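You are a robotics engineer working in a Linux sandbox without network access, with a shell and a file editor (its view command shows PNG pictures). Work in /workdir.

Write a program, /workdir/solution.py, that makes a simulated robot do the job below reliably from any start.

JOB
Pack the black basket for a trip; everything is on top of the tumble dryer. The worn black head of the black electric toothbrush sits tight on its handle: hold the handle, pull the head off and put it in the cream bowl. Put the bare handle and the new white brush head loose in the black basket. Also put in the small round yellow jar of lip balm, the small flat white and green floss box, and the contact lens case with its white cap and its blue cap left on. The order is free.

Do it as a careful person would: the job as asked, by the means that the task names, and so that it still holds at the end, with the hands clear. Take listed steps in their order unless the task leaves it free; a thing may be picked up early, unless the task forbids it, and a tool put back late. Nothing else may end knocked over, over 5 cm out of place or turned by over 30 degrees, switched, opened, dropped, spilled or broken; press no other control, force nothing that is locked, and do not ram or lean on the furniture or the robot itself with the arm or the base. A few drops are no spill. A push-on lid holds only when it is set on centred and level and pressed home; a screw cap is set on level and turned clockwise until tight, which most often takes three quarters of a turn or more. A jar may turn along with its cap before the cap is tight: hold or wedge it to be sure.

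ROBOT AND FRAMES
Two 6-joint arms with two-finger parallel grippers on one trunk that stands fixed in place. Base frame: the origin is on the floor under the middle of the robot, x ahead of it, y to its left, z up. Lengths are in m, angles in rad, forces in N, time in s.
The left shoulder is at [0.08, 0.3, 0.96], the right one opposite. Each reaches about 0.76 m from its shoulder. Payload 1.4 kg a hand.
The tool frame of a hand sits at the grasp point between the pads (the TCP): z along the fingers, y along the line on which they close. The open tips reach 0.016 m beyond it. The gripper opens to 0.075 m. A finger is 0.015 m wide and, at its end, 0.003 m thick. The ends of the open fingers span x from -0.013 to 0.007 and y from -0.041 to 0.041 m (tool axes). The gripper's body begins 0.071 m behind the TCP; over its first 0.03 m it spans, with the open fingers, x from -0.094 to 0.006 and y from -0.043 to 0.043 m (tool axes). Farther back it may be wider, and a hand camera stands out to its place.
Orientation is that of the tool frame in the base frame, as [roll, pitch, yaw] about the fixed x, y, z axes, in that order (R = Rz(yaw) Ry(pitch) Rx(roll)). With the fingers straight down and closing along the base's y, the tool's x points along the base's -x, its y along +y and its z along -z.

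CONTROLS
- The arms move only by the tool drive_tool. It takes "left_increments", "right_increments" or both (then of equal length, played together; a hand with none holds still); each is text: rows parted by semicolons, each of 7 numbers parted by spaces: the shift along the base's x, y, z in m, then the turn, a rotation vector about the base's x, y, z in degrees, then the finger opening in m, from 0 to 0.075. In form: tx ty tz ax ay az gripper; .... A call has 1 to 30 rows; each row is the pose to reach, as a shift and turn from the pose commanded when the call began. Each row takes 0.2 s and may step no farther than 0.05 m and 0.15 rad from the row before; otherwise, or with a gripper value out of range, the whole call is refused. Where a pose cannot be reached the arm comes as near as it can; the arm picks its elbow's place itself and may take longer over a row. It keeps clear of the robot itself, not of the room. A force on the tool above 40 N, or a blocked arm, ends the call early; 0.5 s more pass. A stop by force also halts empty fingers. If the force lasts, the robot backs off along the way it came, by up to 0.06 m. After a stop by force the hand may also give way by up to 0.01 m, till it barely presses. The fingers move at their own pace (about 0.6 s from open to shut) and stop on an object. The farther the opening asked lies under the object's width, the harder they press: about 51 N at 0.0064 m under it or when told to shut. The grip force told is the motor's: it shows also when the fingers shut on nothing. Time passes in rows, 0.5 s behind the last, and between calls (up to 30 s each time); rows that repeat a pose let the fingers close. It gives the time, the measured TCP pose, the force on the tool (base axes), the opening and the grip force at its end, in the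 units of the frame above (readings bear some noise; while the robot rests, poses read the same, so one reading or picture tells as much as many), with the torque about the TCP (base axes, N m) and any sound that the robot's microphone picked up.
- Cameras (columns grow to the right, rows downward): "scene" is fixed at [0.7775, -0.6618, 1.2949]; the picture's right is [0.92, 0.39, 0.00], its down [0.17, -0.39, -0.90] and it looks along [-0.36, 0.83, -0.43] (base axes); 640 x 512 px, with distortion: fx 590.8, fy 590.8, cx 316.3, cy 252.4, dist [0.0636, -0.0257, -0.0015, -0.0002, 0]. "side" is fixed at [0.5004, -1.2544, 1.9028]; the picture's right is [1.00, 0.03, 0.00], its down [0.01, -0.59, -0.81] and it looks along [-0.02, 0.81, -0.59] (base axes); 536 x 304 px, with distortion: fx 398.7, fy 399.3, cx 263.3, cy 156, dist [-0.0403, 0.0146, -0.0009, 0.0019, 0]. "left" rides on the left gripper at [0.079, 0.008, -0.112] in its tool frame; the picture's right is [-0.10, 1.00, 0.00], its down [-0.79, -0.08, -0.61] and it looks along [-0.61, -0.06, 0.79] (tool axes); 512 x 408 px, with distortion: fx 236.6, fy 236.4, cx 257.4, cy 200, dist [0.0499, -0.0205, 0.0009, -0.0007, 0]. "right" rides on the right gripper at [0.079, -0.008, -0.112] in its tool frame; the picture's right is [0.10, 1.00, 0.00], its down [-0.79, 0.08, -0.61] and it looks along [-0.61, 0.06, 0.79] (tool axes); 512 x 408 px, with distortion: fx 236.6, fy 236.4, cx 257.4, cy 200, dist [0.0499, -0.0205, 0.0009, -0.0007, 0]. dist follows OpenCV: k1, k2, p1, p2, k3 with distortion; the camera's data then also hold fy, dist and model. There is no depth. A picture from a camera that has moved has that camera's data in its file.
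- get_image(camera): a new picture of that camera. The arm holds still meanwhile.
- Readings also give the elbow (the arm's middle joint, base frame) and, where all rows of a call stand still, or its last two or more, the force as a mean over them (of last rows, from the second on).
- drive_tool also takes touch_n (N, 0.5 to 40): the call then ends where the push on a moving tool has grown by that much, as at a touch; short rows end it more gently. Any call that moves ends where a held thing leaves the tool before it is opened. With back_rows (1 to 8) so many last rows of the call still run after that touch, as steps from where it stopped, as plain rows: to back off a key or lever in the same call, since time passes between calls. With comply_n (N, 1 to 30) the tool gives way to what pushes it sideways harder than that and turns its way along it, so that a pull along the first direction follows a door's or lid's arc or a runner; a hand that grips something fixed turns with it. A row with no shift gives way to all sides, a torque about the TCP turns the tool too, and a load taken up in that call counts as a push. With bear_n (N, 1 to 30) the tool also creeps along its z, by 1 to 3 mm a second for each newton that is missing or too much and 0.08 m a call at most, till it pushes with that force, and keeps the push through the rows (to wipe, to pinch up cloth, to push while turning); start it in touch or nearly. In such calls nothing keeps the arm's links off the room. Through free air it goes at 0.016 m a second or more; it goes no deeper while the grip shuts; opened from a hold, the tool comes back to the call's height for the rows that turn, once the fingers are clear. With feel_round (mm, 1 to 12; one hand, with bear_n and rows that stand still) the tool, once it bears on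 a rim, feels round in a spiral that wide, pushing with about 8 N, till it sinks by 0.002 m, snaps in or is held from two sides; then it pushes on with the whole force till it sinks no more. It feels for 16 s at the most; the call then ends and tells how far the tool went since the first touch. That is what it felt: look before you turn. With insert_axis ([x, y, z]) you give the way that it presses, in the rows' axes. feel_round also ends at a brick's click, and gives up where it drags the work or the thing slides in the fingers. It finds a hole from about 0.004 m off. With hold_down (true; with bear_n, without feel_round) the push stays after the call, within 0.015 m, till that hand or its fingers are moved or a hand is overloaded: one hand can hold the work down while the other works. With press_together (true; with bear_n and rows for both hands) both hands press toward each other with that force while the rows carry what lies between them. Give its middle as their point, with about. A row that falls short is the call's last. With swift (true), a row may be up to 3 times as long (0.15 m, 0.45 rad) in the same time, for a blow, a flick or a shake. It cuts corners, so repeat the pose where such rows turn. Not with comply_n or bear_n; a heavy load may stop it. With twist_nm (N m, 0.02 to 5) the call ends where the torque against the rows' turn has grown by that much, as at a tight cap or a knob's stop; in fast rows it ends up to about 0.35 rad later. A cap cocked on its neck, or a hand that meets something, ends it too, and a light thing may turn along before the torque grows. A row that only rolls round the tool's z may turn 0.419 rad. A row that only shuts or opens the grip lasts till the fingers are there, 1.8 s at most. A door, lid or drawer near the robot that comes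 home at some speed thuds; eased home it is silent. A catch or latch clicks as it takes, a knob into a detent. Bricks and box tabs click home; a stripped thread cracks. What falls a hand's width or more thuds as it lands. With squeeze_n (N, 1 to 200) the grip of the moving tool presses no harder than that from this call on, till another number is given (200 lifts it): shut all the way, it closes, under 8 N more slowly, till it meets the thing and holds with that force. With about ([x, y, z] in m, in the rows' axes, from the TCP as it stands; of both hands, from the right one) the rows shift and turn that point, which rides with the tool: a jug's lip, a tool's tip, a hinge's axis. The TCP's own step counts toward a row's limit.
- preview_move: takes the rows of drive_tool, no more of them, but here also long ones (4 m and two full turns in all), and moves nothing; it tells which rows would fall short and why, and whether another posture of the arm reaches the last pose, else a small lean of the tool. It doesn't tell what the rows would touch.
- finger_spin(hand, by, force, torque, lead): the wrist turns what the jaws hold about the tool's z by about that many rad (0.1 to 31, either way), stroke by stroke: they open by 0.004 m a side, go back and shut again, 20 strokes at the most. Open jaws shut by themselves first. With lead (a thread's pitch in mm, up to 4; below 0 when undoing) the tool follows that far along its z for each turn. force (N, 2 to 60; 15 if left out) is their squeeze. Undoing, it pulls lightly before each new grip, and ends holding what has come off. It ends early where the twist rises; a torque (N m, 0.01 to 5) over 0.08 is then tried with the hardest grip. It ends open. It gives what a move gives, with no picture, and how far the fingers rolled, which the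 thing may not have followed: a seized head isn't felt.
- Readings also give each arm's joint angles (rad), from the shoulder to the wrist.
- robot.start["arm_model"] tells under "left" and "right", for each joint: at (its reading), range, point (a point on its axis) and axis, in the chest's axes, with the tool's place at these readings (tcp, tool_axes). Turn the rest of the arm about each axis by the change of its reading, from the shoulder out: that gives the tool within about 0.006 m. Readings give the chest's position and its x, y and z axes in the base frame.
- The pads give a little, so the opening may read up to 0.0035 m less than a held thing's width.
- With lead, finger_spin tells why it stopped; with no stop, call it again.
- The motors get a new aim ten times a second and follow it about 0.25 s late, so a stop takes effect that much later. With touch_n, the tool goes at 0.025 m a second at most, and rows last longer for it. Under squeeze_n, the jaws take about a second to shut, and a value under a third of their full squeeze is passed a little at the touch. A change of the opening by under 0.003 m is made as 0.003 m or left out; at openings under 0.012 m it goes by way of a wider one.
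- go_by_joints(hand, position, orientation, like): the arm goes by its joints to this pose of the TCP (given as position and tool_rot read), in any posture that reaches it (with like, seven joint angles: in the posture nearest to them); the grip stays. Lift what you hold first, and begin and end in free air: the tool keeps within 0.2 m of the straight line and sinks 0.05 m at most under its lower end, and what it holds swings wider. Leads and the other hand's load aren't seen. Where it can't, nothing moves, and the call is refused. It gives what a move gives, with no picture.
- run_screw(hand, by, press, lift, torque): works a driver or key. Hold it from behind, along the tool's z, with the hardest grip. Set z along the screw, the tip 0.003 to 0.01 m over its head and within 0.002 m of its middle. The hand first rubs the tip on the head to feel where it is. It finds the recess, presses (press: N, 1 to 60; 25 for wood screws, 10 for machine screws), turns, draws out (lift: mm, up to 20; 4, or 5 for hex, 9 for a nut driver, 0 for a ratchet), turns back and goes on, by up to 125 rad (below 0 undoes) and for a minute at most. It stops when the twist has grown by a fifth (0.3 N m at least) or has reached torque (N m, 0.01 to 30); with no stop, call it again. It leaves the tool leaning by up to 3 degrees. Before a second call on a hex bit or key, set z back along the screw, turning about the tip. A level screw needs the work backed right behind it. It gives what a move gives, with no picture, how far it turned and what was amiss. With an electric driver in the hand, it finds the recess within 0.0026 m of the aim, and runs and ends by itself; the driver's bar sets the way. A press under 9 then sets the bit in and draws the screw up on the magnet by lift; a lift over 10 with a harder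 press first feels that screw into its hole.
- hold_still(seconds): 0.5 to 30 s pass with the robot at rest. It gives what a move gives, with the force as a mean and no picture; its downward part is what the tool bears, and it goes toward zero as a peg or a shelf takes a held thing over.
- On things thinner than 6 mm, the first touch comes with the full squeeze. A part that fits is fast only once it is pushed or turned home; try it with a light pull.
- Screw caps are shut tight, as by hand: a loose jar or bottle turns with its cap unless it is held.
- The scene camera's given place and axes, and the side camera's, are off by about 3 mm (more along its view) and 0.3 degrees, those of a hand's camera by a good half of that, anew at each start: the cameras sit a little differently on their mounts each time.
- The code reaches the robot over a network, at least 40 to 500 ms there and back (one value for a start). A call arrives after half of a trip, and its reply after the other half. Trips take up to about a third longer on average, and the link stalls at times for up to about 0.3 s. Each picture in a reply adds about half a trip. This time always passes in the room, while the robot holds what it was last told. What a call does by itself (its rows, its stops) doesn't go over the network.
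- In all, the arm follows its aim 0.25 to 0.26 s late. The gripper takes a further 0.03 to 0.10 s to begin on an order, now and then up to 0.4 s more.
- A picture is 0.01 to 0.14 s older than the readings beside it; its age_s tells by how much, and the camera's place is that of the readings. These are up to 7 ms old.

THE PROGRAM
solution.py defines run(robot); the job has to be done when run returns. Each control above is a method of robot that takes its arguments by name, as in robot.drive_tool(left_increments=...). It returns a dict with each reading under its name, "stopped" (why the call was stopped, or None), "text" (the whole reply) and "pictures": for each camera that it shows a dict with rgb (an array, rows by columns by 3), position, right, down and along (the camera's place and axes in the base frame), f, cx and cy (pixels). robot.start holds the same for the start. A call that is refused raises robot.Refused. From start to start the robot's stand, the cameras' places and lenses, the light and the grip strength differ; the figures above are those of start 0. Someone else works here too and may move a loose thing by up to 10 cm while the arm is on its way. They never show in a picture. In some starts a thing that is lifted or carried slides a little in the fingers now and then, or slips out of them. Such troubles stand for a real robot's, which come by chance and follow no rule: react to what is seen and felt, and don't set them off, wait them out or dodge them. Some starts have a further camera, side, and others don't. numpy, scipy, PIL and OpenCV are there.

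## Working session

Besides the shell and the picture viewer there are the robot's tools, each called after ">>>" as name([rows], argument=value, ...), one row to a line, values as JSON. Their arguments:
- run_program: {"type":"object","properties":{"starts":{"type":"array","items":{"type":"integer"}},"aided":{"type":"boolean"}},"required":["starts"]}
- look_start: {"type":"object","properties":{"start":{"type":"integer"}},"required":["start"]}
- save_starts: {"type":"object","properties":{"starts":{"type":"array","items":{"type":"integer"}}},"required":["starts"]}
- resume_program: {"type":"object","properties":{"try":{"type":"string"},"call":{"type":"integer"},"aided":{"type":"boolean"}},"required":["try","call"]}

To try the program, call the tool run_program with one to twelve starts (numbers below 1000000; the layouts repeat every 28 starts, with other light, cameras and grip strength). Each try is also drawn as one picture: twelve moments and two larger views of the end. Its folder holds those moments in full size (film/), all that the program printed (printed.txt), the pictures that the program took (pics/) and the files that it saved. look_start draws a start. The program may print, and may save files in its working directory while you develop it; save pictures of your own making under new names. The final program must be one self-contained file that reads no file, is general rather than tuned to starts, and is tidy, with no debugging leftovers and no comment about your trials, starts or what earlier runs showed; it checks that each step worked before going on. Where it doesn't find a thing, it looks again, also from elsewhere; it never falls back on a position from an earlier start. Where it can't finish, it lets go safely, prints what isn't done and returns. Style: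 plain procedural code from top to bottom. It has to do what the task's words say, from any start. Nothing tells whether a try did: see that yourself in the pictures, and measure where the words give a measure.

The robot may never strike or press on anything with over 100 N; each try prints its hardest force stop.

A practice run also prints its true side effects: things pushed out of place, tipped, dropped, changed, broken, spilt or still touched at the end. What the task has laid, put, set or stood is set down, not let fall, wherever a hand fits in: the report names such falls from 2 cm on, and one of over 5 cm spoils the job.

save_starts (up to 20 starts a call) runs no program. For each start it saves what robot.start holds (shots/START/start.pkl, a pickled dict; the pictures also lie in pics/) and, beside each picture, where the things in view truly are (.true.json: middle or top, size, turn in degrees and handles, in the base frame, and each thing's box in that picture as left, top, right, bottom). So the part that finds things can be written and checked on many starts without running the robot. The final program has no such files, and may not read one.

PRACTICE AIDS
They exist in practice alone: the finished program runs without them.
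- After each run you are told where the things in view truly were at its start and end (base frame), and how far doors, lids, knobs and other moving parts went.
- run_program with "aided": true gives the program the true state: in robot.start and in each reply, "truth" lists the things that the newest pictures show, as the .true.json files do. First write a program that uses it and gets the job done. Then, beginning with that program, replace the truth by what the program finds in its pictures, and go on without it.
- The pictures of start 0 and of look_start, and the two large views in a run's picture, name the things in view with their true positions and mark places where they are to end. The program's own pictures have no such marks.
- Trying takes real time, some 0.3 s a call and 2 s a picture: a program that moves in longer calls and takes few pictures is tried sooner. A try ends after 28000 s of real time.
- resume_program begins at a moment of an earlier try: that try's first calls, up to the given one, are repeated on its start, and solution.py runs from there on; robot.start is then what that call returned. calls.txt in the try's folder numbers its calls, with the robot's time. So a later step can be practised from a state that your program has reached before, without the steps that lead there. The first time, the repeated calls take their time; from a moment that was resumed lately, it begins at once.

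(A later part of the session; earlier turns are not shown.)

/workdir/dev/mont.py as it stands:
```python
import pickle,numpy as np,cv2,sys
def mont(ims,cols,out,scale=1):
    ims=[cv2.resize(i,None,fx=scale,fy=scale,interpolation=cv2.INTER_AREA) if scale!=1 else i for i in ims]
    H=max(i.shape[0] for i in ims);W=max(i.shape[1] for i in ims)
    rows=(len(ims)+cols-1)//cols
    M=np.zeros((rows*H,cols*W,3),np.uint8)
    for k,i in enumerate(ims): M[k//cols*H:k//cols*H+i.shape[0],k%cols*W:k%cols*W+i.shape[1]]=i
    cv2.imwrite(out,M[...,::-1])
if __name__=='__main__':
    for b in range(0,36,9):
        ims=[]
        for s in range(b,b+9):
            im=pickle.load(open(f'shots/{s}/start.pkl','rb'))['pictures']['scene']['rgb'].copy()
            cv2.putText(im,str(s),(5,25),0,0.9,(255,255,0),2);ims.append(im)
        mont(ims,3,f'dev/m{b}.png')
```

```bash
cd /workdir && cat src/4_plans.py
```

```text
# ---------------------------------------------------------------- planning

def middle_of(name):
    return np.array([THINGS[name].get("middle", 0), 0, THINGS[name]["size"][3] / 2])


def finger_tips(gap):
    return np.array(combinations([-0.008, 0.007], [-gap / 2, gap / 2], [0.016])).T


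def open_for(width):
    return min(width + 0.026, FULL_OPEN)


def release_gap(hand):
    return max(finger_gap(hand) + 0.008, 0.018)


def grasp_on(name, option, yaw, pitch, roll, aside=0.0):
    """Tool poses, in a resting thing's frame, that have the finger tips on the top at both sides of it."""
    axes = turn("z", option[1] * DEG + yaw) @ shift(0, aside) @ pointing(0.0, pitch, roll)
    height = -(axes[..., 2, :3] @ finger_tips(open_for(option[3])).T).min(-1)
    middle = middle_of(name)[2]
    return shift(option[0], 0, middle) @ axes @ shift(0, 0, (height - middle) / axes[..., 2, 2])


def hover_over(grasp):
    return grasp @ shift(0, 0, -0.055)


def grasp_merit(hand, grasps, width, things):
    """How well grasps, and the ways to them, suit the arm and keep clear of other things."""
    poses = np.array([grasps, grasps @ shift(0, 0, -0.028), hover_over(grasps)])
    room = inverse(hand, poses[::2])[1].min(0)
    free = np.zeros(len(grasps))
    usable = room > min(-0.05, np.median(room))
    free[usable] = clearance(poses[:, usable], hand_points(open_for(width)), things).min(0)
    return -(0.1 * shortfall(room, 0.15) + shortfall(room, 0.1) + shortfall(free, 0.02) + 8 * shortfall(free, 0.004))


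def grips_for(hand, name):
    """The grips that let this hand go on with the thing."""
    grips = THINGS[name]["grips"]
    if name == "toothbrush":
        return [option for option in grips if option[1] == PULL_GRIPS[hand][1]]
    vessel = state["places"][GOALS[name][0]]
    over = shift(*vessel[:2, 3], top() + 0.05) @ pointing(bearing(hand, vessel), 40 * DEG)
    return grips if inverse(hand, over)[1] > 0 else []


def plan_grasp(hand, name, option):
    """The merit and the tool's pose, in the thing's frame, of the best grasp with one of its grips."""
    _, _, leeway, width, best_pitch = option

    def merit(yaw, pitch, roll, aside):
        grasps = state["places"][name] @ grasp_on(name, option, yaw, pitch, roll, aside)
        return (grasp_merit(hand, grasps, width, obstacles(name)) - 0.3 * width
                - 0.05 * (pitch - best_pitch * DEG) ** 2 - 0.06 * np.abs(roll) - 2 * np.abs(aside))

    values, value = best_of(merit, [-leeway * DEG, -30 * DEG, -15 * DEG, -0.008],
                            [leeway * DEG, 40 * DEG, 15 * DEG, 0.008], 90, 7)
    return value, grasp_on(name, option, *values)


def best_grasp(name, options):
    """Of pairs of a hand and a grip, the best one's merit, grasp, width and hand."""
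    plans = [(*plan_grasp(hand, name, option), option[3], hand) for hand, option in options]
    return max(plans, key=lambda plan: plan[0], default=(-np.inf, None, None, None))


def way_into(hand, vessel, poses, lean, back):
    """The poses from over a vessel's rim down to these; the hand leans out more, and stands back, at the top."""
    rim = top() + THINGS[vessel]["size"][3]
    points = np.concatenate([finger_tips(finger_gap(hand)), load_points(hand)])
    rise = shortfall(lowest(leaned_out(hand, poses, lean), points) + top(), rim + 0.018)
    way = bearing(hand, poses)
    return np.array([shift(-share * back * np.cos(way), -share * back * np.sin(way), share * rise)
                     @ leaned_out(hand, poses, share * lean) for share in (1, 0.7, 0.45, 0.2, 0)])


def contents(vessel):
    return {name: pose for name, pose in state["packed"].items() if GOALS[name][0] == vessel}


def settled(name, pose):
    """Where a thing let go at this pose in its vessel comes to lie: on the floor or on what is there."""
    x, y, _ = moved(pose, middle_of(name)[None])[0]
    poses = shift(x, y, span(FLOOR, 0.05, 0.002)) @ turn("z", heading(pose))
    free = clearance(poses, np.concatenate([thing_points(name), [middle_of(name)]]), contents(GOALS[name][0]))
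    return poses[np.argmax(free > -0.004)]


def plan_placing(hand, vessel):
    """The poses, in the vessel's frame, of the way that sets the hand's load down best in it."""
    name, pose_in_hand = state["held"][hand]
    place = state["places"][vessel]
    length, width, _, _, taper = THINGS[vessel]["size"]
    load, fingers = load_points(hand), hand_points(release_gap(hand))
    centre = moved(pose_in_hand, middle_of(name)[None])[0]
    packed = {other: place @ pose for other, pose in contents(vessel).items()}
    aim = np.array(GOALS[name][1:])
    # A brush head is too long for the bowl's floor, so it goes in one end first; the light bowl needs more room.
    bed, margin, slope = (0.025, 0.014, 0.25) if vessel == "bowl" else (FLOOR, 0.008, 0)

    def ways(x, y, height, yaw, pitch, roll, lean, back):
        axes = pointing(bearing(hand, place) + yaw, pitch, roll) @ shift(*-centre)
        poses = shift(*(place @ shift(x, y, 0))[..., :3, 3].T) @ axes
        poses = shift(0, 0, FLOOR + height - lowest(poses, load)) @ poses
        return way_into(hand, vessel, poses, lean, back)

    def merit(*values):
        poses = ways(*values)
        room = inverse(hand, poses[::2])[1].min(0)
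        rest = poses[-1] @ pose_in_hand
        fall = moved(poses[-1], centre[None])[:, 0, 2] - top() - bed - middle_of(name)[2]
        tilt = np.arccos(np.clip(rest[:, 2, 2], -1, 1)) if name in COLOURED else np.abs(np.arcsin(rest[:, 2, 0]))
        cost = (fall + 2 * shortfall(0.014, fall)
                + 0.02 * tilt + 0.3 * shortfall(0.45, tilt) + 0.15 * shortfall(tilt, slope)
                + 0.04 * shortfall(room, 0.15) + shortfall(room, 0.03)
                + 0.4 * np.linalg.norm(np.transpose(values[:2]) - aim, axis=1)
                + 0.03 * shortfall(1.15, np.abs(values[3])) + 0.005 * values[6]
                + 8 * shortfall(distance_to(vessel, place, moved(poses[-1], load), "inside").min(1), 0.002)
                + 8 * shortfall(clearance(poses[-1], fingers[::6], {vessel: place}, "hollow"), 0.002))
        hopeful = cost < np.percentile(cost, 40)
        poses = poses[:, hopeful]
        free = np.minimum(clearance(poses, fingers, obstacles(), "hollow"),
                          clearance(poses, load, obstacles(), "hollow") + 0.003).min(0)
        free = np.minimum(free, lowest(poses[-1], fingers) - FLOOR + 0.008)
        loose = clearance(poses[-2:], np.concatenate([load, fingers]), packed).min(0)
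        cost[hopeful] += (3 * shortfall(free, margin) + 8 * shortfall(free, 0.004)
                          + shortfall(loose, 0.004) + 4 * shortfall(loose, 0))
        return np.where(hopeful, -cost, -1 - cost)

    reach = np.array([length, width]) - taper - WALL - THINGS[name]["size"][1]
    low = np.r_[-reach, 0.002, np.array([-115, -10, -35, 0]) * DEG, 0]
    high = np.r_[reach, 0.036, np.array([115, 45, 35, 25]) * DEG, 0.035]
    values = best_of(merit, low, high, 750, 10)[0]
    log("plan", name, hand, values[:3], (values[3:7] / DEG).round(), values[7])  #D
    return inv(place) @ ways(*values[:, None])[:, 0]


def room_to_roll(name, places, things):
    """The merit of places on the top: a thing there has room at both its sides and is far from the edges."""
    lane = np.array([places @ shift(0, aside) for aside in (-0.07, -0.035, 0, 0.035, 0.07)])
    cramp = shortfall(clearance(lane, thing_points(name), things), FAR)
    return -2 * cramp[2] - cramp.mean(0) - shortfall(over_top(moved(lane, thing_points(name))), 0.015).max(-1).mean(0)


def plan_rest(hand):
    """A free place on the top where the hand can lay its load down, without lifting it over something."""
    name, pose = state["held"][hand]
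    now = tool_pose(hand) @ pose

    def merit(x, y, spin):
        places = on_top(x, y, heading(now) + spin)
        halfway = on_top((x + now[0, 3]) / 2, (y + now[1, 3]) / 2, heading(now) + spin / 2)
        return (grasp_merit(hand, places @ inv(pose), finger_gap(hand), obstacles())
                + room_to_roll(name, places, obstacles())
                - shortfall(clearance(halfway, thing_points(name), obstacles()), 0.01)
                - 0.15 * np.hypot(x - now[0, 3], y - now[1, 3]) - 0.002 * np.abs(spin))

    near, far = state["known top"]
    x, y, spin = best_of(merit, np.r_[near, -np.pi], np.r_[far, np.pi])[0]
    return on_top(x, y, heading(now) + spin)


def rolled(angle):
    """Turns the toothbrush's frame about its long axis."""
    return shift(0, 0, HANDLE_AXIS) @ turn("x", angle) @ shift(0, 0, -HANDLE_AXIS)


def plan_handover(giver):
    """Where to hold the toothbrush up, and the other hand's grasp in its frame, a third of a turn round it."""
    taker = other_hand(giver)
    along, way, _, _, pitch = grips_for(taker, "toothbrush")[0]
    from_above = shift(along, 0, HANDLE_AXIS) @ pointing(way * DEG, pitch * DEG)
    grasps = {giver: inv(state["held"][giver][1]), taker: rolled((way / 90 - 1) * 115 * DEG) @ from_above}

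    def place(x, y, height, yaw, roll):
        return shift(0, 0, height) @ on_top(x, y, yaw) @ rolled(roll)

    def merit(*values):
        places = place(*values)
        cost = 0.2 * values[2] + 0.3 * shortfall(drop_margin("toothbrush", places[:, :3, 3]), 0.04)
        bodies = [(places, thing_points("toothbrush"))]
        for hand, grasp in grasps.items():
            poses = np.array([places @ grasp, places @ hover_over(grasp)])
            room = inverse(hand, poses)[1].min(0)
            cost += 0.1 * shortfall(room, 0.25) + shortfall(room, 0.05)
            bodies += [(pose, hand_points(FULL_OPEN)) for pose in poses]
        hopeful = cost < np.percentile(cost, 25)
        for poses, points in bodies:
            sunk = shift(0, 0, -0.015) @ poses[hopeful]
            cost[hopeful] += 3 * shortfall(np.minimum(clearance(sunk, points, obstacles()), lowest(sunk, points)), FAR)
        return np.where(hopeful, -cost, -1 - cost)

    near, far = state["known top"]
    values = best_of(merit, np.r_[near, 0.05, np.array([-150, -130]) * DEG],
                     np.r_[far, 0.22, np.array([0, 130]) * DEG], 900, 10)[0]
    log("handover plan", values[:3], (values[3:] / DEG).round())  #D
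    return place(*values), grasps[taker]


def plan_pull(carrier):
    """Where to lay the toothbrush, each hand's grasp in its frame and each hand's signed share of the pull."""
    things = obstacles()
    near, far = state["known top"]
    bodies = {"left": moved(shift(HEAD_ON_HANDLE), thing_points("worn head")), "right": thing_points("handle")}

    def plan(x, y, yaw, share, left_pitch, right_pitch, roll):
        grasps = {"left": grasp_on("toothbrush", PULL_GRIPS["left"], 0.0, left_pitch, 0.0),
                  "right": grasp_on("toothbrush", PULL_GRIPS["right"], 0.0, right_pitch, roll)}
        return on_top(x, y, yaw), grasps, {"left": -share, "right": 1 - share}

    def merit(*values):
        places, grasps, shares = plan(*values)
        free = clearance(places, thing_points("toothbrush"), things)
        cost = (shortfall(free, 0.025) + 8 * shortfall(free, 0.01) + 0.06 * np.abs(values[6])
                + 0.5 * shortfall(over_top(places[:, :3, 3]), 0.04)
                + 0.5 * shortfall(0.3, np.linalg.norm(places[:, :2, 3] - things["bowl"][:2, 3], axis=1)))
        strokes = {hand: np.array([places @ shift(part * PULL * shares[hand], 0, 0.015) for part in (0, 0.3, 0.6, 1)])
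                   for hand in HANDS}
        for hand, pitch in zip(HANDS, values[4:6]):
            inside = over_top(moved(strokes[hand], bodies[hand]).mean(-2))
            cost += (0.05 * (pitch - PULL_GRIPS[hand][4] * DEG) ** 2 + 0.5 * shortfall(inside, 0.01).mean(0)
                     + 0.2 * shortfall(inverse(hand, strokes[hand] @ grasps[hand])[1].min(0), 0.15))
        hopeful = cost < np.percentile(cost, 25)
        for hand in HANDS:
            grasp, stroke, width = grasps[hand][hopeful], strokes[hand][:, hopeful], PULL_GRIPS[hand][3]
            free = np.minimum(clearance(stroke @ grasp, hand_points(width), things),
                              clearance(stroke, bodies[hand], things)).min(0)
            cost[hopeful] += (shortfall(free, 0.025) + 8 * shortfall(free, 0.018)
                              - grasp_merit(hand, places[hopeful] @ grasp, width + 0.015, things))
        spacing = apart(inv(grasps["left"][hopeful]) @ grasps["right"][hopeful], hand_points(0.04), hand_points(0.03))
        cost[hopeful] += (shortfall(spacing, 0.03) + 8 * shortfall(spacing, 0.015)
                          - grasp_merit(carrier, places[hopeful] @ inv(state["held"][carrier][1]), 0.027, things))
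        return np.where(hopeful, -cost, -1 - cost)

    values = best_of(merit, np.r_[near - 0.01, -0.75 * np.pi, 0, np.array([15, 10, -10]) * DEG],
                     np.r_[far, 0, 1, np.array([40, 40, 10]) * DEG], 1500, 10)[0]
    log("pull plan", values[:2], (values[[2, 4, 5, 6]] / DEG).round(), values[3])  #D
    return plan(*values)
```

```bash
cd /workdir && cat src/5_task.py
```

```text
# ---------------------------------------------------------------- looking about

# x, y, z, yaw and pitch of the left hand; the right hand takes their mirror images.
VIEWPOINTS = [(0.33, 0.27, 1.04, -15, 33), (0.42, 0.22, 1.01, -45, 28), (0.44, 0.24, 1.0, 0, 35),
              (0.35, 0.12, 1.04, -10, 18), (0.36, 0.30, 1.0, 5, 10), (0.5, 0.16, 1.0, -20, 38),
              (0.3, 0.1, 1.02, -30, 5)]
PARKING = (0.33, 0.36, 1.02, 0, 15)


def mirrored(hand, x, y, z, yaw, pitch):
    side = 1 if hand == "left" else -1
    return shift(x, side * y, z) @ pointing(side * yaw * DEG, pitch * DEG)


def view_onto(hand, pose):
    """A pose from which the hand's camera looks steeply at this place."""
    way = bearing(hand, pose)
    return shift(*pose[:2, 3], top() + 0.145) @ turn("z", way) @ shift(-0.085) @ pointing(0.0, 12 * DEG)


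def park(hand):
    """Takes an empty hand out of the other one's way."""
    goal = mirrored(hand, *PARKING)
    if not holds(hand) and np.linalg.norm(difference(tool_pose(hand), goal)[:3]) > 0.04:
        travel(hand, goal)


def look(hand, sought=()):
    """Takes a picture and brings the places of the things in it up to date."""
    view = make_view(hand, state["robot"].get_image(camera=hand)["pictures"][hand])
    if sight_basket(view):
        view["seen"].append("basket")
    for name in state["resting"]:
        known = state["places"].get(name)
        share = 0 if known is None else in_sight(view, name, known)
        pose = spot(view, name, known) if share > 0.3 else None
        missing = set(state["resting"]) - set(state["places"]) - set(state["packed"])
        due = (known is None or share > 0.9) and missing.isdisjoint(THINGS[name].get("lookalikes", ()))
        if pose is None and (due or name in sought):
            pose = spot(view, name)
        if pose is not None:
            state["places"][name] = pose
            view["seen"].append(name)
    log("look", hand, errors(view))  #D
    return view


def search(name, hands, viewpoints=VIEWPOINTS):
    """Looks for a thing, first where it was last; tells whether it showed on the top."""
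    last = state["places"].get(name, state["lost"].get(name))
    hands = sorted(hands, key=lambda hand: 0 if last is None else np.abs(bearing(hand, last)))
    tour = [(hand, mirrored(hand, *viewpoint)) for hand in hands for viewpoint in viewpoints]
    if last is not None:
        tour.insert(0, (hands[0], view_onto(hands[0], last)))
    for hand, viewpoint in tour:
        park(other_hand(hand))
        if not holds(hand):
            state["gaps"][hand] = FULL_OPEN
        travel(hand, viewpoint)
        view = look(hand, [name])
        if name in view["seen"]:
            return True
        if name in state["lost"] and shows_inside(view, name):
            state["resting"].remove(name)
            state["packed"][name] = shift(*GOALS[name][1:], FLOOR)
            return False
    return False


def empty_hands():
    return [hand for hand in HANDS if not holds(hand)]


def holder_of(name):
    return next((hand for hand in HANDS if holds(hand) and state["held"][hand][0] == name), None)


def find(name):
    return name in state["places"] or search(name, empty_hands())


def look_round():
    for hand in HANDS:
        for viewpoint in VIEWPOINTS[:3]:
            travel(hand, mirrored(hand, *viewpoint))
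            look(hand)
        park(hand)


def survey():
    """Finds the things on the top, and with the basket the errors of both arms; tells whether the basket showed."""
    play({hand: between(state["commanded"][hand], shift(0, 0, 0.1) @ state["commanded"][hand], ROW_STEP)
          for hand in HANDS})
    look_round()
    if not find("basket"):
        return False
    for name in state["resting"]:
        if name != "mug":
            find(name)
    points = np.concatenate([moved(pose, thing_points(name))[:, :2] for name, pose in state["places"].items()])
    state["known top"] = points.min(0), points.max(0)
    return True


def has_moved(name, earlier):
    """Whether a thing's place is now clearly another one; a round thing keeps its earlier heading."""
    if not THINGS[name]["period"]:
        state["places"][name] = on_top(*state["places"][name][:2, 3], heading(earlier))
    return np.abs(difference(earlier, state["places"][name]) / np.repeat([0.013, 0.17], 3)).max() > 1


# ---------------------------------------------------------------- taking and setting down

def grip(hand, name, path, width):
    """Brings the open fingers along a path, down to the top, and shuts them; tells whether they have the thing."""
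    clear = approach(hand, path[:-1])
    slack = max(pressing(hand), 0) if clear else 0
    if clear:
        approach(hand, [shift(0, 0, -0.004) @ path[-1]])
    height = lowest(tool_pose(hand), finger_tips(finger_gap(hand)))
    log("down", clear, height, "miss", difference(tool_pose(hand), path[-1])[:3], state["reading"][hand + "_contact_force"], "press", pressing(hand))  #D
    nudge(hand, np.r_[0, 0, max(pressing(hand) - slack, 0) + 0.001, 0, 0, 0])
    if height < 0.004 + THINGS[name]["size"][3] / 4:
        peek(hand)  #D
        set_gap(hand, 0, squeeze_n=200 if name in ("toothbrush", "handle") else 20)
        state["widths"][hand] = finger_gap(hand)
        log("gap", finger_gap(hand), state["reading"][hand + "_finger_force"])  #D
        if abs(finger_gap(hand) - width) < 0.007:
            return True
    back_off(hand, open_for(width))
    return False


def back_off(hand, gap):
    """Opens the fingers and draws them back from what lies between them."""
    set_gap(hand, gap)
    nudge(hand, np.r_[-0.05 * tool_pose(hand)[:3, 2] + [0, 0, 0.01], 0, 0, 0], 0.012)


def close_on(hand, name, grasp, width, confirmed):
    """Goes over a resting thing, looks at it again and grips it; tells whether the fingers have it.

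    Unless its place is confirmed in another way, a thing that does not show is left to be searched for.
    """
    place = state["places"][name]
    log("grasp", name, hand, place @ grasp)  #D
    state["gaps"][hand] = open_for(width)
    if not travel(hand, hover_over(place @ grasp)):
        return False
    if name not in look(hand, [name])["seen"] and not confirmed:
        state["lost"][name] = state["places"].pop(name)
        return False
    if has_moved(name, place):
        return False
    return grip(hand, name, [state["places"][name] @ grasp @ shift(0, 0, back) for back in (-0.03, -0.012, 0)], width)


def in_hand(hand, name, place):
    """The pose, in the tool's frame, of a thing that lay at this place when the fingers shut on it."""
    tool = shift(0, 0, -lowest(tool_pose(hand), finger_tips(finger_gap(hand)))) @ tool_pose(hand)
    pose = inv(tool) @ place
    along = inv(pose)[0, 3] if THINGS[name]["size"][0] > 0.03 else 0
    pose[1, 3] -= moved(pose, np.array([[along, 0, middle_of(name)[2]]]))[0, 1]
    return pose


def note_load(hand, name):
    state["resting"].remove(name)
    state["held"][hand] = (name, in_hand(hand, name, state["places"].pop(name)))


def draw_clear(hand, name):
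    """Slides a gripped thing sideways to where it has more room, and lets go of it."""
    place = state["places"][name]
    asides = span(-0.07, 0.07, 0.01)
    options = place @ shift(0, asides)
    merits = room_to_roll(name, options, obstacles(name)) - 0.05 * np.abs(asides)
    state["places"][name] = options[merits.argmax()]
    start, change = tool_pose(hand), state["places"][name][:3, 3] - place[:3, 3]
    approach(hand, [shift(*step) @ start for step in (0.3 * change + [0, 0, 0.004], change + [0, 0, 0.004], change)])
    back_off(hand, finger_gap(hand) + 0.026)


def pick(name):
    """Takes a thing from the top with the hand that suits it best; gives that hand, or None.

    A long thing that has rolled against something is first drawn clear by one end.
    """
    missed_at = None
    for _ in range(6):
        if not find(name):
            break
        confirmed = missed_at is not None and not has_moved(name, missed_at)
        plan = best_grasp(name, [(hand, option) for hand in empty_hands() for option in grips_for(hand, name)])
        ends = THINGS[name].get("ends", []) if plan[0] < CRAMPED else []
        by_end = best_grasp(name, [(hand, option) for hand in empty_hands() for option in ends])
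        cramped = by_end[0] > plan[0] + 0.03
        merit, grasp, width, hand = by_end if cramped else plan
        log("pick", name, plan[0], by_end[0])  #D
        if merit < HOPELESS:
            break
        park(other_hand(hand))
        gripped = close_on(hand, name, grasp, width, confirmed)
        missed_at = None if name in state["places"] else state["lost"][name]
        if gripped and cramped:
            draw_clear(hand, name)
        elif gripped:
            note_load(hand, name)
            return hand
    return None


def set_down(hand, place):
    """Lays the hand's load on the top at this place, still between the fingers; tells whether it got there."""
    name, pose = state["held"][hand]
    goal = place @ inv(pose)
    if not travel(hand, shift(0, 0, 0.025) @ goal):
        return False
    approach(hand, [shift(0, 0, 0.01) @ goal, goal, shift(0, 0, -0.003) @ goal])
    log("set down", name, inv(state["places"]["basket"]) @ place, difference(tool_pose(hand), goal)[:3], pressing(hand))  #D
    if not holds(hand):
        return False
    nudge(hand, difference(state["commanded"][hand], read_pose(hand)))
    peek(hand)  #D
    place = tool_pose(hand) @ state["held"].pop(hand)[1]
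    state["places"][name] = on_top(*place[:2, 3], heading(place))
    state["resting"].append(name)
    return True


def shift_grip(hand, name, grasp, width):
    """Takes a new grip on a thing just set down; the fingers stay at its sides, so that it cannot roll away."""
    set_gap(hand, finger_gap(hand) + 0.016)
    start, goal = tool_pose(hand), state["places"][name] @ grasp
    path = [shift(0, 0, 0.005) @ displaced(start, share * difference(start, goal)) for share in (0.3, 1)]
    return grip(hand, name, path + [goal], width)


def put_away(hand):
    """Sets the hand's load down in its vessel."""
    if not holds(hand):
        return
    name = state["held"][hand][0]
    vessel = GOALS[name][0]
    confirmed = False
    park(other_hand(hand))
    for _ in range(5):
        if not holds(hand):
            return
        way = plan_placing(hand, vessel)
        place = state["places"][vessel]
        if not travel(hand, place @ way[0]):
            continue
        if vessel not in look(hand, [vessel])["seen"] and not confirmed:
            log("NOVESSEL")  #D
            confirmed = search(vessel, [hand])
            continue
        if has_moved(vessel, place):
            continue
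        path = state["places"][vessel] @ way
        approach(hand, [*path, path[-1]])
        log("placed", pressing(hand) < BLOCKED, inv(state["places"][vessel]) @ tool_pose(hand), "miss", difference(tool_pose(hand), path[-1])[:3], state["reading"][hand + "_contact_force"], pressing(hand))  #D
        peek(hand)  #D
        if holds(hand) and lowest(tool_pose(hand), load_points(hand)) < 0.046:
            nudge(hand, np.r_[0, 0, max(pressing(hand) - 0.004, 0), 0, 0, 0])
            pose = inv(state["places"][vessel]) @ tool_pose(hand) @ state["held"].pop(hand)[1]
            set_gap(hand, release_gap(hand))
            state["packed"][name] = settled(name, pose)
        approach(hand, [pose for pose in path[::-1] if pose[2, 3] > tool_pose(hand)[2, 3] + 0.005])
        peek(hand)  #D


def let_go(hand):
    """Lays a load that cannot be put away on a free part of the top, and draws the hand away."""
    if not holds(hand):
        return
    if not set_down(hand, plan_rest(hand)) and holds(hand):
        height = lowest(tool_pose(hand), load_points(hand))
        approach(hand, between(tool_pose(hand), shift(0, 0, -height) @ tool_pose(hand), 0.015))
        note_loss(hand)
    back_off(hand, FULL_OPEN)


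def pack(name):
    """Brings a thing into its vessel, also after it has slipped or been moved."""
    for _ in range(5):
        hand = None if name in state["packed"] else holder_of(name) or pick(name)
        if hand is None:
            return
        put_away(hand)
        let_go(hand)


# ---------------------------------------------------------------- the toothbrush

def between_fingers(pose):
    """The toothbrush's pose in the tool's frame, once the fingers have centred it and lined it up."""
    middle = middle_of("toothbrush")
    x, _, z = moved(pose, middle[None])[0]
    lean = np.arctan2(-pose[2, 0], pose[0, 0])
    return shift(x, 0, z) @ turn("y", lean) @ turn("x", np.pi * (pose[0, 0] > 0)) @ shift(*-middle)


def hand_over(giver):
    """Passes the toothbrush to the other hand, so that it is never laid on the power button on its underside."""
    taker, pose = other_hand(giver), state["held"][giver][1]
    place, grasp = plan_handover(giver)
    state["gaps"][taker] = 0.06
    if not travel(giver, place @ inv(pose)) or not travel(taker, hover_over(tool_pose(giver) @ pose @ grasp)):
        return
    approach(taker, [tool_pose(giver) @ pose @ grasp @ shift(0, 0, back) for back in (-0.025, -0.008, 0)])
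    peek(taker)  #D
    set_gap(taker, 0, squeeze_n=200)
    state["widths"][taker] = finger_gap(taker)
    log("handover gap", finger_gap(taker))  #D
    empty = taker
    if holds(giver) and abs(finger_gap(taker) - state["widths"][giver]) < 0.005:
        state["held"] = {taker: ("toothbrush", between_fingers(inv(tool_pose(taker)) @ tool_pose(giver) @ pose))}
        empty = giver
    back_off(empty, 0.055)
    park(empty)


def pull(shares):
    """Draws the two hands apart along the toothbrush that both grip; tells whether its head came off."""
    place = state["places"]["toothbrush"]
    parts = {"left": ("worn head", place @ shift(HEAD_ON_HANDLE, 0, HANDLE_AXIS - HEAD_AXIS)),
             "right": ("handle", place)}
    poses = {hand: in_hand(hand, *parts[hand]) for hand in HANDS}
    before = dict(state["commanded"])
    play({hand: between(before[hand], shift(0, 0, 0.015) @ before[hand], 0.008) for hand in HANDS})
    start = strained = {hand: tool_pose(hand) for hand in HANDS}
    off = False
    for _ in range(14):
        if not off:
            strained = {hand: tool_pose(hand) for hand in HANDS}
        play({hand: between(pose, shift(*0.02 * shares[hand] * place[:3, 0]) @ pose, 0.005)
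              for hand, pose in state["commanded"].items()})
        left, right = (difference(start[hand], tool_pose(hand))[:3] @ place[:3, 0] for hand in HANDS)
        gripping = all(finger_gap(hand) > 0.6 * state["widths"][hand] for hand in HANDS)
        off = off or "pop" in state["reading"]["text"] or (gripping and right - left > 0.06)
        log("pull", *[(inv(place)[:3, :3] @ difference(start[hand], tool_pose(hand)).reshape(2, 3).T).T.ravel().round(3) for hand in HANDS], *[finger_gap(hand) for hand in HANDS], "pop" in state["reading"]["text"])  #D
        if not gripping or (off and right - left > 0.04):
            break
    if not off:
        play({hand: between(state["commanded"][hand], before[hand], 0.01) for hand in HANDS})
        return False
    del state["places"]["toothbrush"]
    state["resting"].remove("toothbrush")
    for hand in HANDS:
        give = difference(start[hand], strained[hand])[3:] @ start[hand][:3, 1]
        state["held"][hand] = (parts[hand][0], turn("y", -give) @ poses[hand])
    return True


def take_apart():
    """Holds the toothbrush's handle and pulls its head off; tells whether the head came off."""
    turned = False
    for _ in range(4):
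        giver = pick("toothbrush")
        if giver is None:
            return False
        for _ in range(2):
            if not turned and holds(giver):
                hand_over(giver)
                turned = holds(other_hand(giver))
        carrier = holder_of("toothbrush")
        if carrier is None:
            continue
        place, grasps, shares = plan_pull(carrier)
        if not set_down(carrier, place):
            let_go(carrier)
            continue
        if not shift_grip(carrier, "toothbrush", grasps[carrier], PULL_GRIPS[carrier][3]):
            continue
        helper = other_hand(carrier)
        if any(close_on(helper, "toothbrush", grasps[helper], PULL_GRIPS[helper][3], True) for _ in range(3)):
            if pull(shares):
                return True
            back_off(helper, open_for(PULL_GRIPS[helper][3]))
        back_off(carrier, FULL_OPEN)
    return False


def level_handle():
    """The pull turns the handle between the fingers; a new grip on the top makes it level again."""
    if holds("right") and set_down("right", plan_rest("right")):
        option = THINGS["handle"]["grips"][0]
        if shift_grip("right", "handle", plan_grasp("right", "handle", option)[1], option[3]):
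            note_load("right", "handle")


# ---------------------------------------------------------------- the job

def check_packed():
    """Looks over the top again and packs what still shows there, also from close by."""
    names = [name for name in GOALS if name in state["packed"] or name in state["resting"]]
    state["resting"] += [name for name in names if name not in state["resting"]]
    look_round()
    state["resting"] = [name for name in state["resting"] if name in state["places"]]
    for name in names:
        if name in state["places"] and search(name, empty_hands(), []):
            log("STILL OUT", name, state["places"][name])  #D
            state["packed"].pop(name, None)
            pack(name)


def do_job():
    if not survey():
        return
    for name in ("floss", "lip balm", "lens case", "new head"):
        pack(name)
    if find("bowl") and take_apart():
        put_away("left")
        let_go("left")
        park("left")
        level_handle()
        pack("handle")
        pack("worn head")
    check_packed()


def clear_hands():
    for hand in HANDS:
        let_go(hand)
        park(hand)


def run(robot):
    begin(robot)
    for stage in (do_job, clear_hands):
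        try:
            stage()
        except robot.Refused as refusal:
            print("A call was refused:", refusal)
    for name, (vessel, _, _) in GOALS.items():
        if name not in state["packed"]:
            print(f"Not done: the {name} is not known to be in the {vessel}.")
    log("packed", list(state["packed"]))  #D
```

```bash
cd /workdir && grep -n "" runs/027_start73/log.txt | sed -n '/pull plan/,$p' | cut -c1-260 | head -70; ls runs/027_start73 runs/027_start73/pics | head -80
```

```text
82:[132 t219] pull plan [0.3596,0.1908] [-104.,19.,38.,-7.] 0.1155
83:[132 t219] travel right 23 margin -0.0030 top 0.9944
84:[137 t234] set down toothbrush (-0.124,0.162,0.000|-104,t0) [-0.0016,-0.003,-0.0102] 0.0228
85:[139 t234] peek right  |baske 4,-1,0 |bowl 18,12 ||held tooth 2,-6,4 y175 t2/93 foot0.847
86:[143 t239] down True 0.0068 miss [-0.002,-0.0026,-0.0062] [-0.4, 0.6, 1.8] press 0.0102
87:[145 t240] peek right  |baske 4,-1,0 |bowl 18,12
88:[146 t242] gap 0.0273 55.7
89:[146 t242] grasp toothbrush left <0.386,0.299,0.865|-103,19,0>
90:[146 t242] travel left 19 margin 0.0074 top 1.02
91:[148 t247] look left  |baske 4,-1,0 |tooth -3,3,14
92:[151 t251] down True 0.0001 miss [-0.0026,-0.001,-0.0001] [2.6, 1.8, 3.5] press 0.0076
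93:[153 t252] peek left  |baske 4,-1,0 |bowl 18,12
94:[154 t254] gap 0.0097 55.1
95:[156 t256] pull [0.005,-0.002,0.002,-0.008,-0.019,-0.005] [0.008,-0.,0.002,0.005,0.021,-0.002] 0.0097 0.0273 False
96:[157 t258] pull [0.013,-0.006,0.003,-0.023,-0.061,-0.006] [0.019,-0.004,0.005,0.006,0.046,0.006] 0.0097 0.0273 False
97:[158 t260] pull [0.02,-0.007,0.006,-0.027,-0.102,-0.002] [0.027,-0.005,0.01,0.016,0.084,0.024] 0.0097 0.0269 False
98:[159 t261] pull [0.028,-0.008,0.008,-0.029,-0.143,-0.003] [0.037,-0.005,0.015,0.02,0.115,0.033] 0.0097 0.0269 False
99:[160 t263] pull [0.036,-0.009,0.011,-0.029,-0.185,-0.002] [0.046,-0.006,0.02,0.022,0.147,0.042] 0.0097 0.0269 False
100:[161 t263] HEARD heard: pop
101:[161 t264] pull [-0.009,-0.006,0.005,-0.012,-0.018,0.01] [0.097,0.001,0.008,0.008,0.033,0.006] 0.0097 0.0269 True
102:[161 t264] plan worn head left [0.0023,-0.0002,0.025] [6.,45.,-4.,1.] 0.0088
103:[161 t264] travel left 23 margin 0.0030 top 0.9359
104:[164 t273] look left  ||held worn  -0,12,-1 y99 t17/110 foot0.918 ||held handl 4,-2,4 y100 t8/102 foot0.849
105:[164 t273] NOVESSEL
106:[164 t273] travel left 15 margin 0.0061 top 0.9928
107:[166 t277] look left  |baske 3,0,1 |bowl -6,32 ||held worn  -1,10,-0 y-83 t13/81 foot0.974 ||held handl 3,-0,5 y100 t8/102 foot0.849
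108:[166 t277] plan worn head left [-0.0017,0.0135,0.0179] [-56.,3.,22.,4.] 0.0350
109:[166 t277] travel left 12 margin 0.0030 top 0.9867
110:[168 t282] look left  ||held worn  -1,7,1 y-31 t34/71 foot0.904 ||held handl 3,-0,5 y100 t8/102 foot0.849
111:[174 t289] placed True <0.004,0.007,0.045|-56,3,23> miss [-0.0011,-0.0002,-0.0016] [-4.7, -0.2, 0.2] 0.0084
112:[175 t289] peek left  |baske 3,0,1 |bowl -6,29 ||held worn  -2,11,-1 y-34 t35/69 foot0.873 ||held handl 3,-1,5 y100 t8/102 foot0.849
113:[182 t296] peek left  |baske 3,0,1 |bowl -7,26 ||held handl 3,-0,5 y100 t8/102 foot0.849
114:[182 t296] travel left 14 margin 0.0030 top 1.02
115:[183 t300] travel right 16 margin 0.0027 top 0.9350
116:[187 t308] set down handle (-0.010,0.170,0.000|-147,t0) [-0.0049,-0.0058,-0.0088] 0.0214
117:[189 t309] peek right  |baske 3,0,1 |bowl -7,26 ||held handl 3,1,8 y163 t3/91 foot0.849
118:[193 t314] down True 0.0062 miss [-0.0015,-0.0019,-0.005] [6.9, 8.0, 4.3] press 0.0143
119:[195 t315] peek right  |baske 3,0,1 |bowl -7,26
120:[196 t317] gap 0.0269 54.9
121:[196 t317] plan handle right [0.0002,-0.0076,0.0082] [-38.,31.,-7.,5.] 0.0287
122:[196 t317] travel right 18 margin 0.0030 top 0.9989
123:[198 t322] look right  |baske 3,0,0 |mug 9,-1 |bowl 3,3 ||held handl 3,-1,4 y7 t23/97 foot0.933
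124:[204 t331] placed True <-0.007,-0.006,0.052|-0,31,-7> miss [-0.003,-0.0002,-0.0021] [3.5, 4.0, 1.2] 0.0018
125:[205 t331] peek right  |baske 3,-1,0 |bowl 3,3 ||held handl 3,1,4 y8 t24/99 foot0.857
126:[212 t338] peek right  |baske 3,-1,0 |bowl 3,3
127:[212 t338] travel left 7 margin 0.0100 top 1.04
128:[214 t341] look left  |baske 3,-1,1 |bowl 8,3
129:[214 t341] travel left 8 margin 0.0100 top 1.039
130:[216 t344] look left  |baske 2,-1,1 |bowl -79,-23
131:[216 t344] travel left 10 margin 0.0100 top 1.01
132:[218 t348] look left  |baske 3,-0,1 |bowl -72,-7
133:[218 t348] travel left 10 margin 0.0100 top 1.02
134:[219 t351] travel right 16 margin 0.0100 top 1.04
135:[221 t355] look right  |baske 4,2,1
136:[221 t355] travel right 8 margin 0.0100 top 1.045
137:[223 t358] look right  |baske 4,3,1 |mug 12,11
138:[223 t358] travel right 10 margin 0.0100 top 1.01
139:[225 t362] look right  |baske 4,4,1
140:[225 t362] travel right 10 margin 0.0100 top 1.02
141:[226 t365] packed ['floss', 'lip balm', 'lens case', 'new head', 'worn head', 'handle']
142:cpu 24
runs/027_start73:
calls.txt
film
film.png
log.pkl
log.txt
pics
printed.txt
solution.py

runs/027_start73/pics:
000_left.json
000_left.png
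000_right.json
000_right.png
000_scene.json
000_scene.png
000_side.json
000_side.png
003_left.json
003_left.png
006_left.json
006_left.png
008_left.json
008_left.png
012_right.json
012_right.png
015_right.json
015_right.png
017_right.json
017_right.png
021_left.json
021_left.png
027_left.json
027_left.png
032_left.json
032_left.png
040_left.json
040_left.png
048_left.json
048_left.png
052_right.json
052_right.png
058_right.json
058_right.png
063_right.json
063_right.png
071_right.json
071_right.png
079_right.json
079_right.png
083_right.json
083_right.png
089_right.json
089_right.png
093_right.json
093_right.png
100_right.json
100_right.png
108_right.json
108_right.png
110_right.json
110_right.png
116_right.json
116_right.png
120_right.json
120_right.png
127_right.json
127_right.png
135_right.json
135_right.png
139_left.json
139_left.png
144_left.json
144_left.png
154_right.json
154_right.png
167_right.json
167_right.png
173_right.json
```

```bash
cd /workdir && grep -n "" runs/027_start72/log.txt | sed -n '/pull plan/,$p' | cut -c1-260 | head -70; cat dev/pics.py dev/pp.py
```

```text
82:[133 t227] pull plan [0.3389,0.2149] [-96.,19.,40.,-10.] 0.0091
83:[133 t227] travel right 19 margin -0.0090 top 0.9841
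84:[137 t240] set down toothbrush (-0.142,0.137,0.000|-95,t0) [0.0005,0.,-0.0067] 0.0150
85:[139 t241] peek right  |baske -0,-5,-1 |bowl 11,-1 ||held tooth -1,-1,3 y-179 t0/89 foot0.848
86:[143 t246] down True 0.0066 miss [-0.0014,-0.0032,-0.0058] [2.6, 2.8, 2.9] press 0.0092
87:[145 t247] peek right  |baske -0,-5,-1 |bowl 11,-1
88:[146 t249] gap 0.0269 52.3
89:[146 t249] grasp toothbrush left <0.351,0.321,0.865|-97,19,0>
90:[146 t249] travel left 18 margin 0.0076 top 1.02
91:[148 t254] look left  |baske 0,-6,-1 |tooth -1,1,174
92:[151 t258] down True 0.0020 miss [0.0002,-0.0024,-0.0021] [3.3, 3.4, 7.6] press 0.0094
93:[153 t259] peek left  |baske 0,-6,-1 |bowl 11,-1
94:[154 t261] gap 0.0096 51.8
95:[156 t264] pull [0.008,-0.005,0.001,-0.02,-0.031,-0.004] [0.012,-0.003,0.001,0.001,0.012,-0.001] 0.0096 0.0269 False
96:[157 t266] pull [0.019,-0.008,0.002,-0.035,-0.075,-0.005] [0.024,-0.007,0.004,0.01,0.039,0.01] 0.0096 0.0269 False
97:[158 t267] pull [0.028,-0.009,0.004,-0.036,-0.118,-0.005] [0.035,-0.008,0.01,0.012,0.075,0.028] 0.0096 0.0269 False
98:[159 t269] pull [0.037,-0.01,0.006,-0.041,-0.158,-0.008] [0.045,-0.01,0.016,0.016,0.106,0.035] 0.0096 0.0269 False
99:[160 t270] pull [0.046,-0.01,0.01,-0.035,-0.199,-0.01] [0.055,-0.01,0.024,0.025,0.15,0.051] 0.0096 0.0269 False
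100:[161 t270] HEARD heard: pop
101:[161 t272] pull [0.005,-0.005,0.003,-0.015,-0.024,0.008] [0.109,-0.005,0.011,0.,0.036,0.009] 0.0096 0.0269 True
102:[161 t272] plan worn head left [-0.0013,0.0027,0.022] [-58.,11.,21.,2.] 0.0325
103:[161 t272] travel left 16 margin 0.0030 top 0.9375
104:[163 t277] look left  |bowl 21,0 ||held worn  2,1,2 y-21 t29/79 foot0.918 ||held handl -1,-2,5 y100 t7/103 foot0.849
105:[169 t285] placed False <0.006,-0.002,0.052|-56,11,22> miss [-0.0031,-0.0014,-0.0076] [-7.6, 0.2, 1.8] 0.0218
106:[170 t285] peek left  |baske 0,-6,-1 |bowl 7,3 ||held worn  2,2,2 y-24 t29/78 foot0.88 ||held handl -1,-1,5 y100 t7/103 foot0.849
107:[176 t292] peek left  |baske 0,-6,-1 |bowl 10,4 ||held handl -0,-1,5 y100 t7/103 foot0.849
108:[176 t292] travel left 15 margin 0.0030 top 1.02
109:[177 t296] travel right 15 margin 0.0000 top 0.9211
110:[181 t304] set down handle (-0.064,0.188,0.000|-120,t0) [-0.0042,-0.0077,-0.0102] 0.0302
111:[183 t305] peek right  |baske 0,-6,-1 |bowl 10,4 ||held handl 2,-4,6 y135 t4/92 foot0.849
112:[186 t308] SHORT right hand out of reach, approached as far as the arm can: row 2 (row 2: the arm is stretched; short by 0.009 m and 0.12
113:[187 t309] SHORT right hand out of reach, approached as far as the arm can: row 1 (row 1: the arm is stretched; short by 0.006 m and 0.05
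114:[187 t310] down True 0.0101 miss [0.0002,0.0042,-0.0076] [0.7, 1.3, 1.0] press 0.0000
115:[189 t311] peek right  |baske 0,-6,-1 |bowl 10,4
116:[190 t313] gap 0.0269 52
117:[190 t313] plan handle right [0.0046,-0.0089,0.0218] [-54.,42.,3.,23.] 0.0210
118:[190 t313] travel right 21 margin 0.0030 top 0.9946
119:[192 t320] look right  |baske 0,-6,-1 |mug 12,-24 ||held handl -1,-7,2 y-165 t33/81 foot0.935
120:[198 t328] placed True <-0.013,-0.005,0.051|-12,42,3> miss [-0.0008,-0.0005,-0.0001] [-3.2, -5.2, -1.4] -0.0088
121:[199 t328] peek right  |baske 0,-6,-1 |bowl 10,4 ||held handl -2,-6,1 y166 t16/93 foot0.871
122:[206 t337] peek right  |baske 0,-5,-1 |bowl 10,4
123:[206 t337] travel left 7 margin 0.0100 top 1.04
124:[208 t339] look left  |baske 0,-6,-1 |bowl 12,-6
125:[208 t339] travel left 8 margin 0.0100 top 1.04
126:[210 t342] look left  |baske -1,-6,-1 |bowl 8,-6
127:[210 t342] travel left 10 margin 0.0100 top 1.01
128:[212 t346] look left  |baske -0,-6,-1 |bowl 11,-4
129:[212 t346] travel left 10 margin 0.0100 top 1.02
130:[213 t350] travel right 18 margin 0.0100 top 1.04
131:[215 t354] look right  |baske 0,-5,-1
132:[215 t354] travel right 8 margin 0.0100 top 1.035
133:[217 t358] look right  |baske 0,-5,-1 |mug 9,-0
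134:[217 t358] travel right 10 margin 0.0100 top 1.005
135:[219 t361] look right  |baske 1,-4,-1 |mug 8,-8
136:[219 t361] travel right 10 margin 0.0100 top 1.02
137:[220 t365] packed ['floss', 'lip balm', 'lens case', 'new head', 'worn head', 'handle']
138:cpu 22
from lib import *
run=sys.argv[1];cols=3;scale=float(sys.argv[2])
st,L=pickle.load(open(glob.glob(f'/workdir/runs/{run}*/log.pkl')[0],'rb'))
ims=[]
for i in (map(int,sys.argv[3:]) if len(sys.argv)>3 else [i+1 for i,l in enumerate(L) if l[0]=='get_image']):
    n,k,o,sn=L[i-1];im=(255*(o['pictures'][k['camera']]['rgb']/255.)**.65).astype(np.uint8)
    cv2.putText(im,f"{i}{k['camera'][0]}",(5,395),0,0.9,(255,255,0),2);ims.append(im)
mont(ims,int(3/scale+.01),'/workdir/dev/v.png',scale)
import sys,glob,cv2,numpy as np
from mont import mont
run,k=sys.argv[1],float(sys.argv[2])
ims=[]
for n in sys.argv[3:]:
    f=sorted(glob.glob(f'/workdir/runs/{run}*/pics/{n}*.png'))[0]
    im=cv2.imread(f)[...,::-1];im=cv2.resize((255*(im/255.)**0.55).astype(np.uint8),None,fx=k,fy=k,interpolation=cv2.INTER_CUBIC)
    cv2.putText(im,f.split('/')[-1][:-4],(4,16),0,.5,(255,255,0),1);ims.append(im)
mont(ims,3,'/workdir/dev/v.png')
```

```bash
cd /workdir/dev && python pics.py 027_start73 1 164 166 168 214 216 218
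```

```text
(no output)
```

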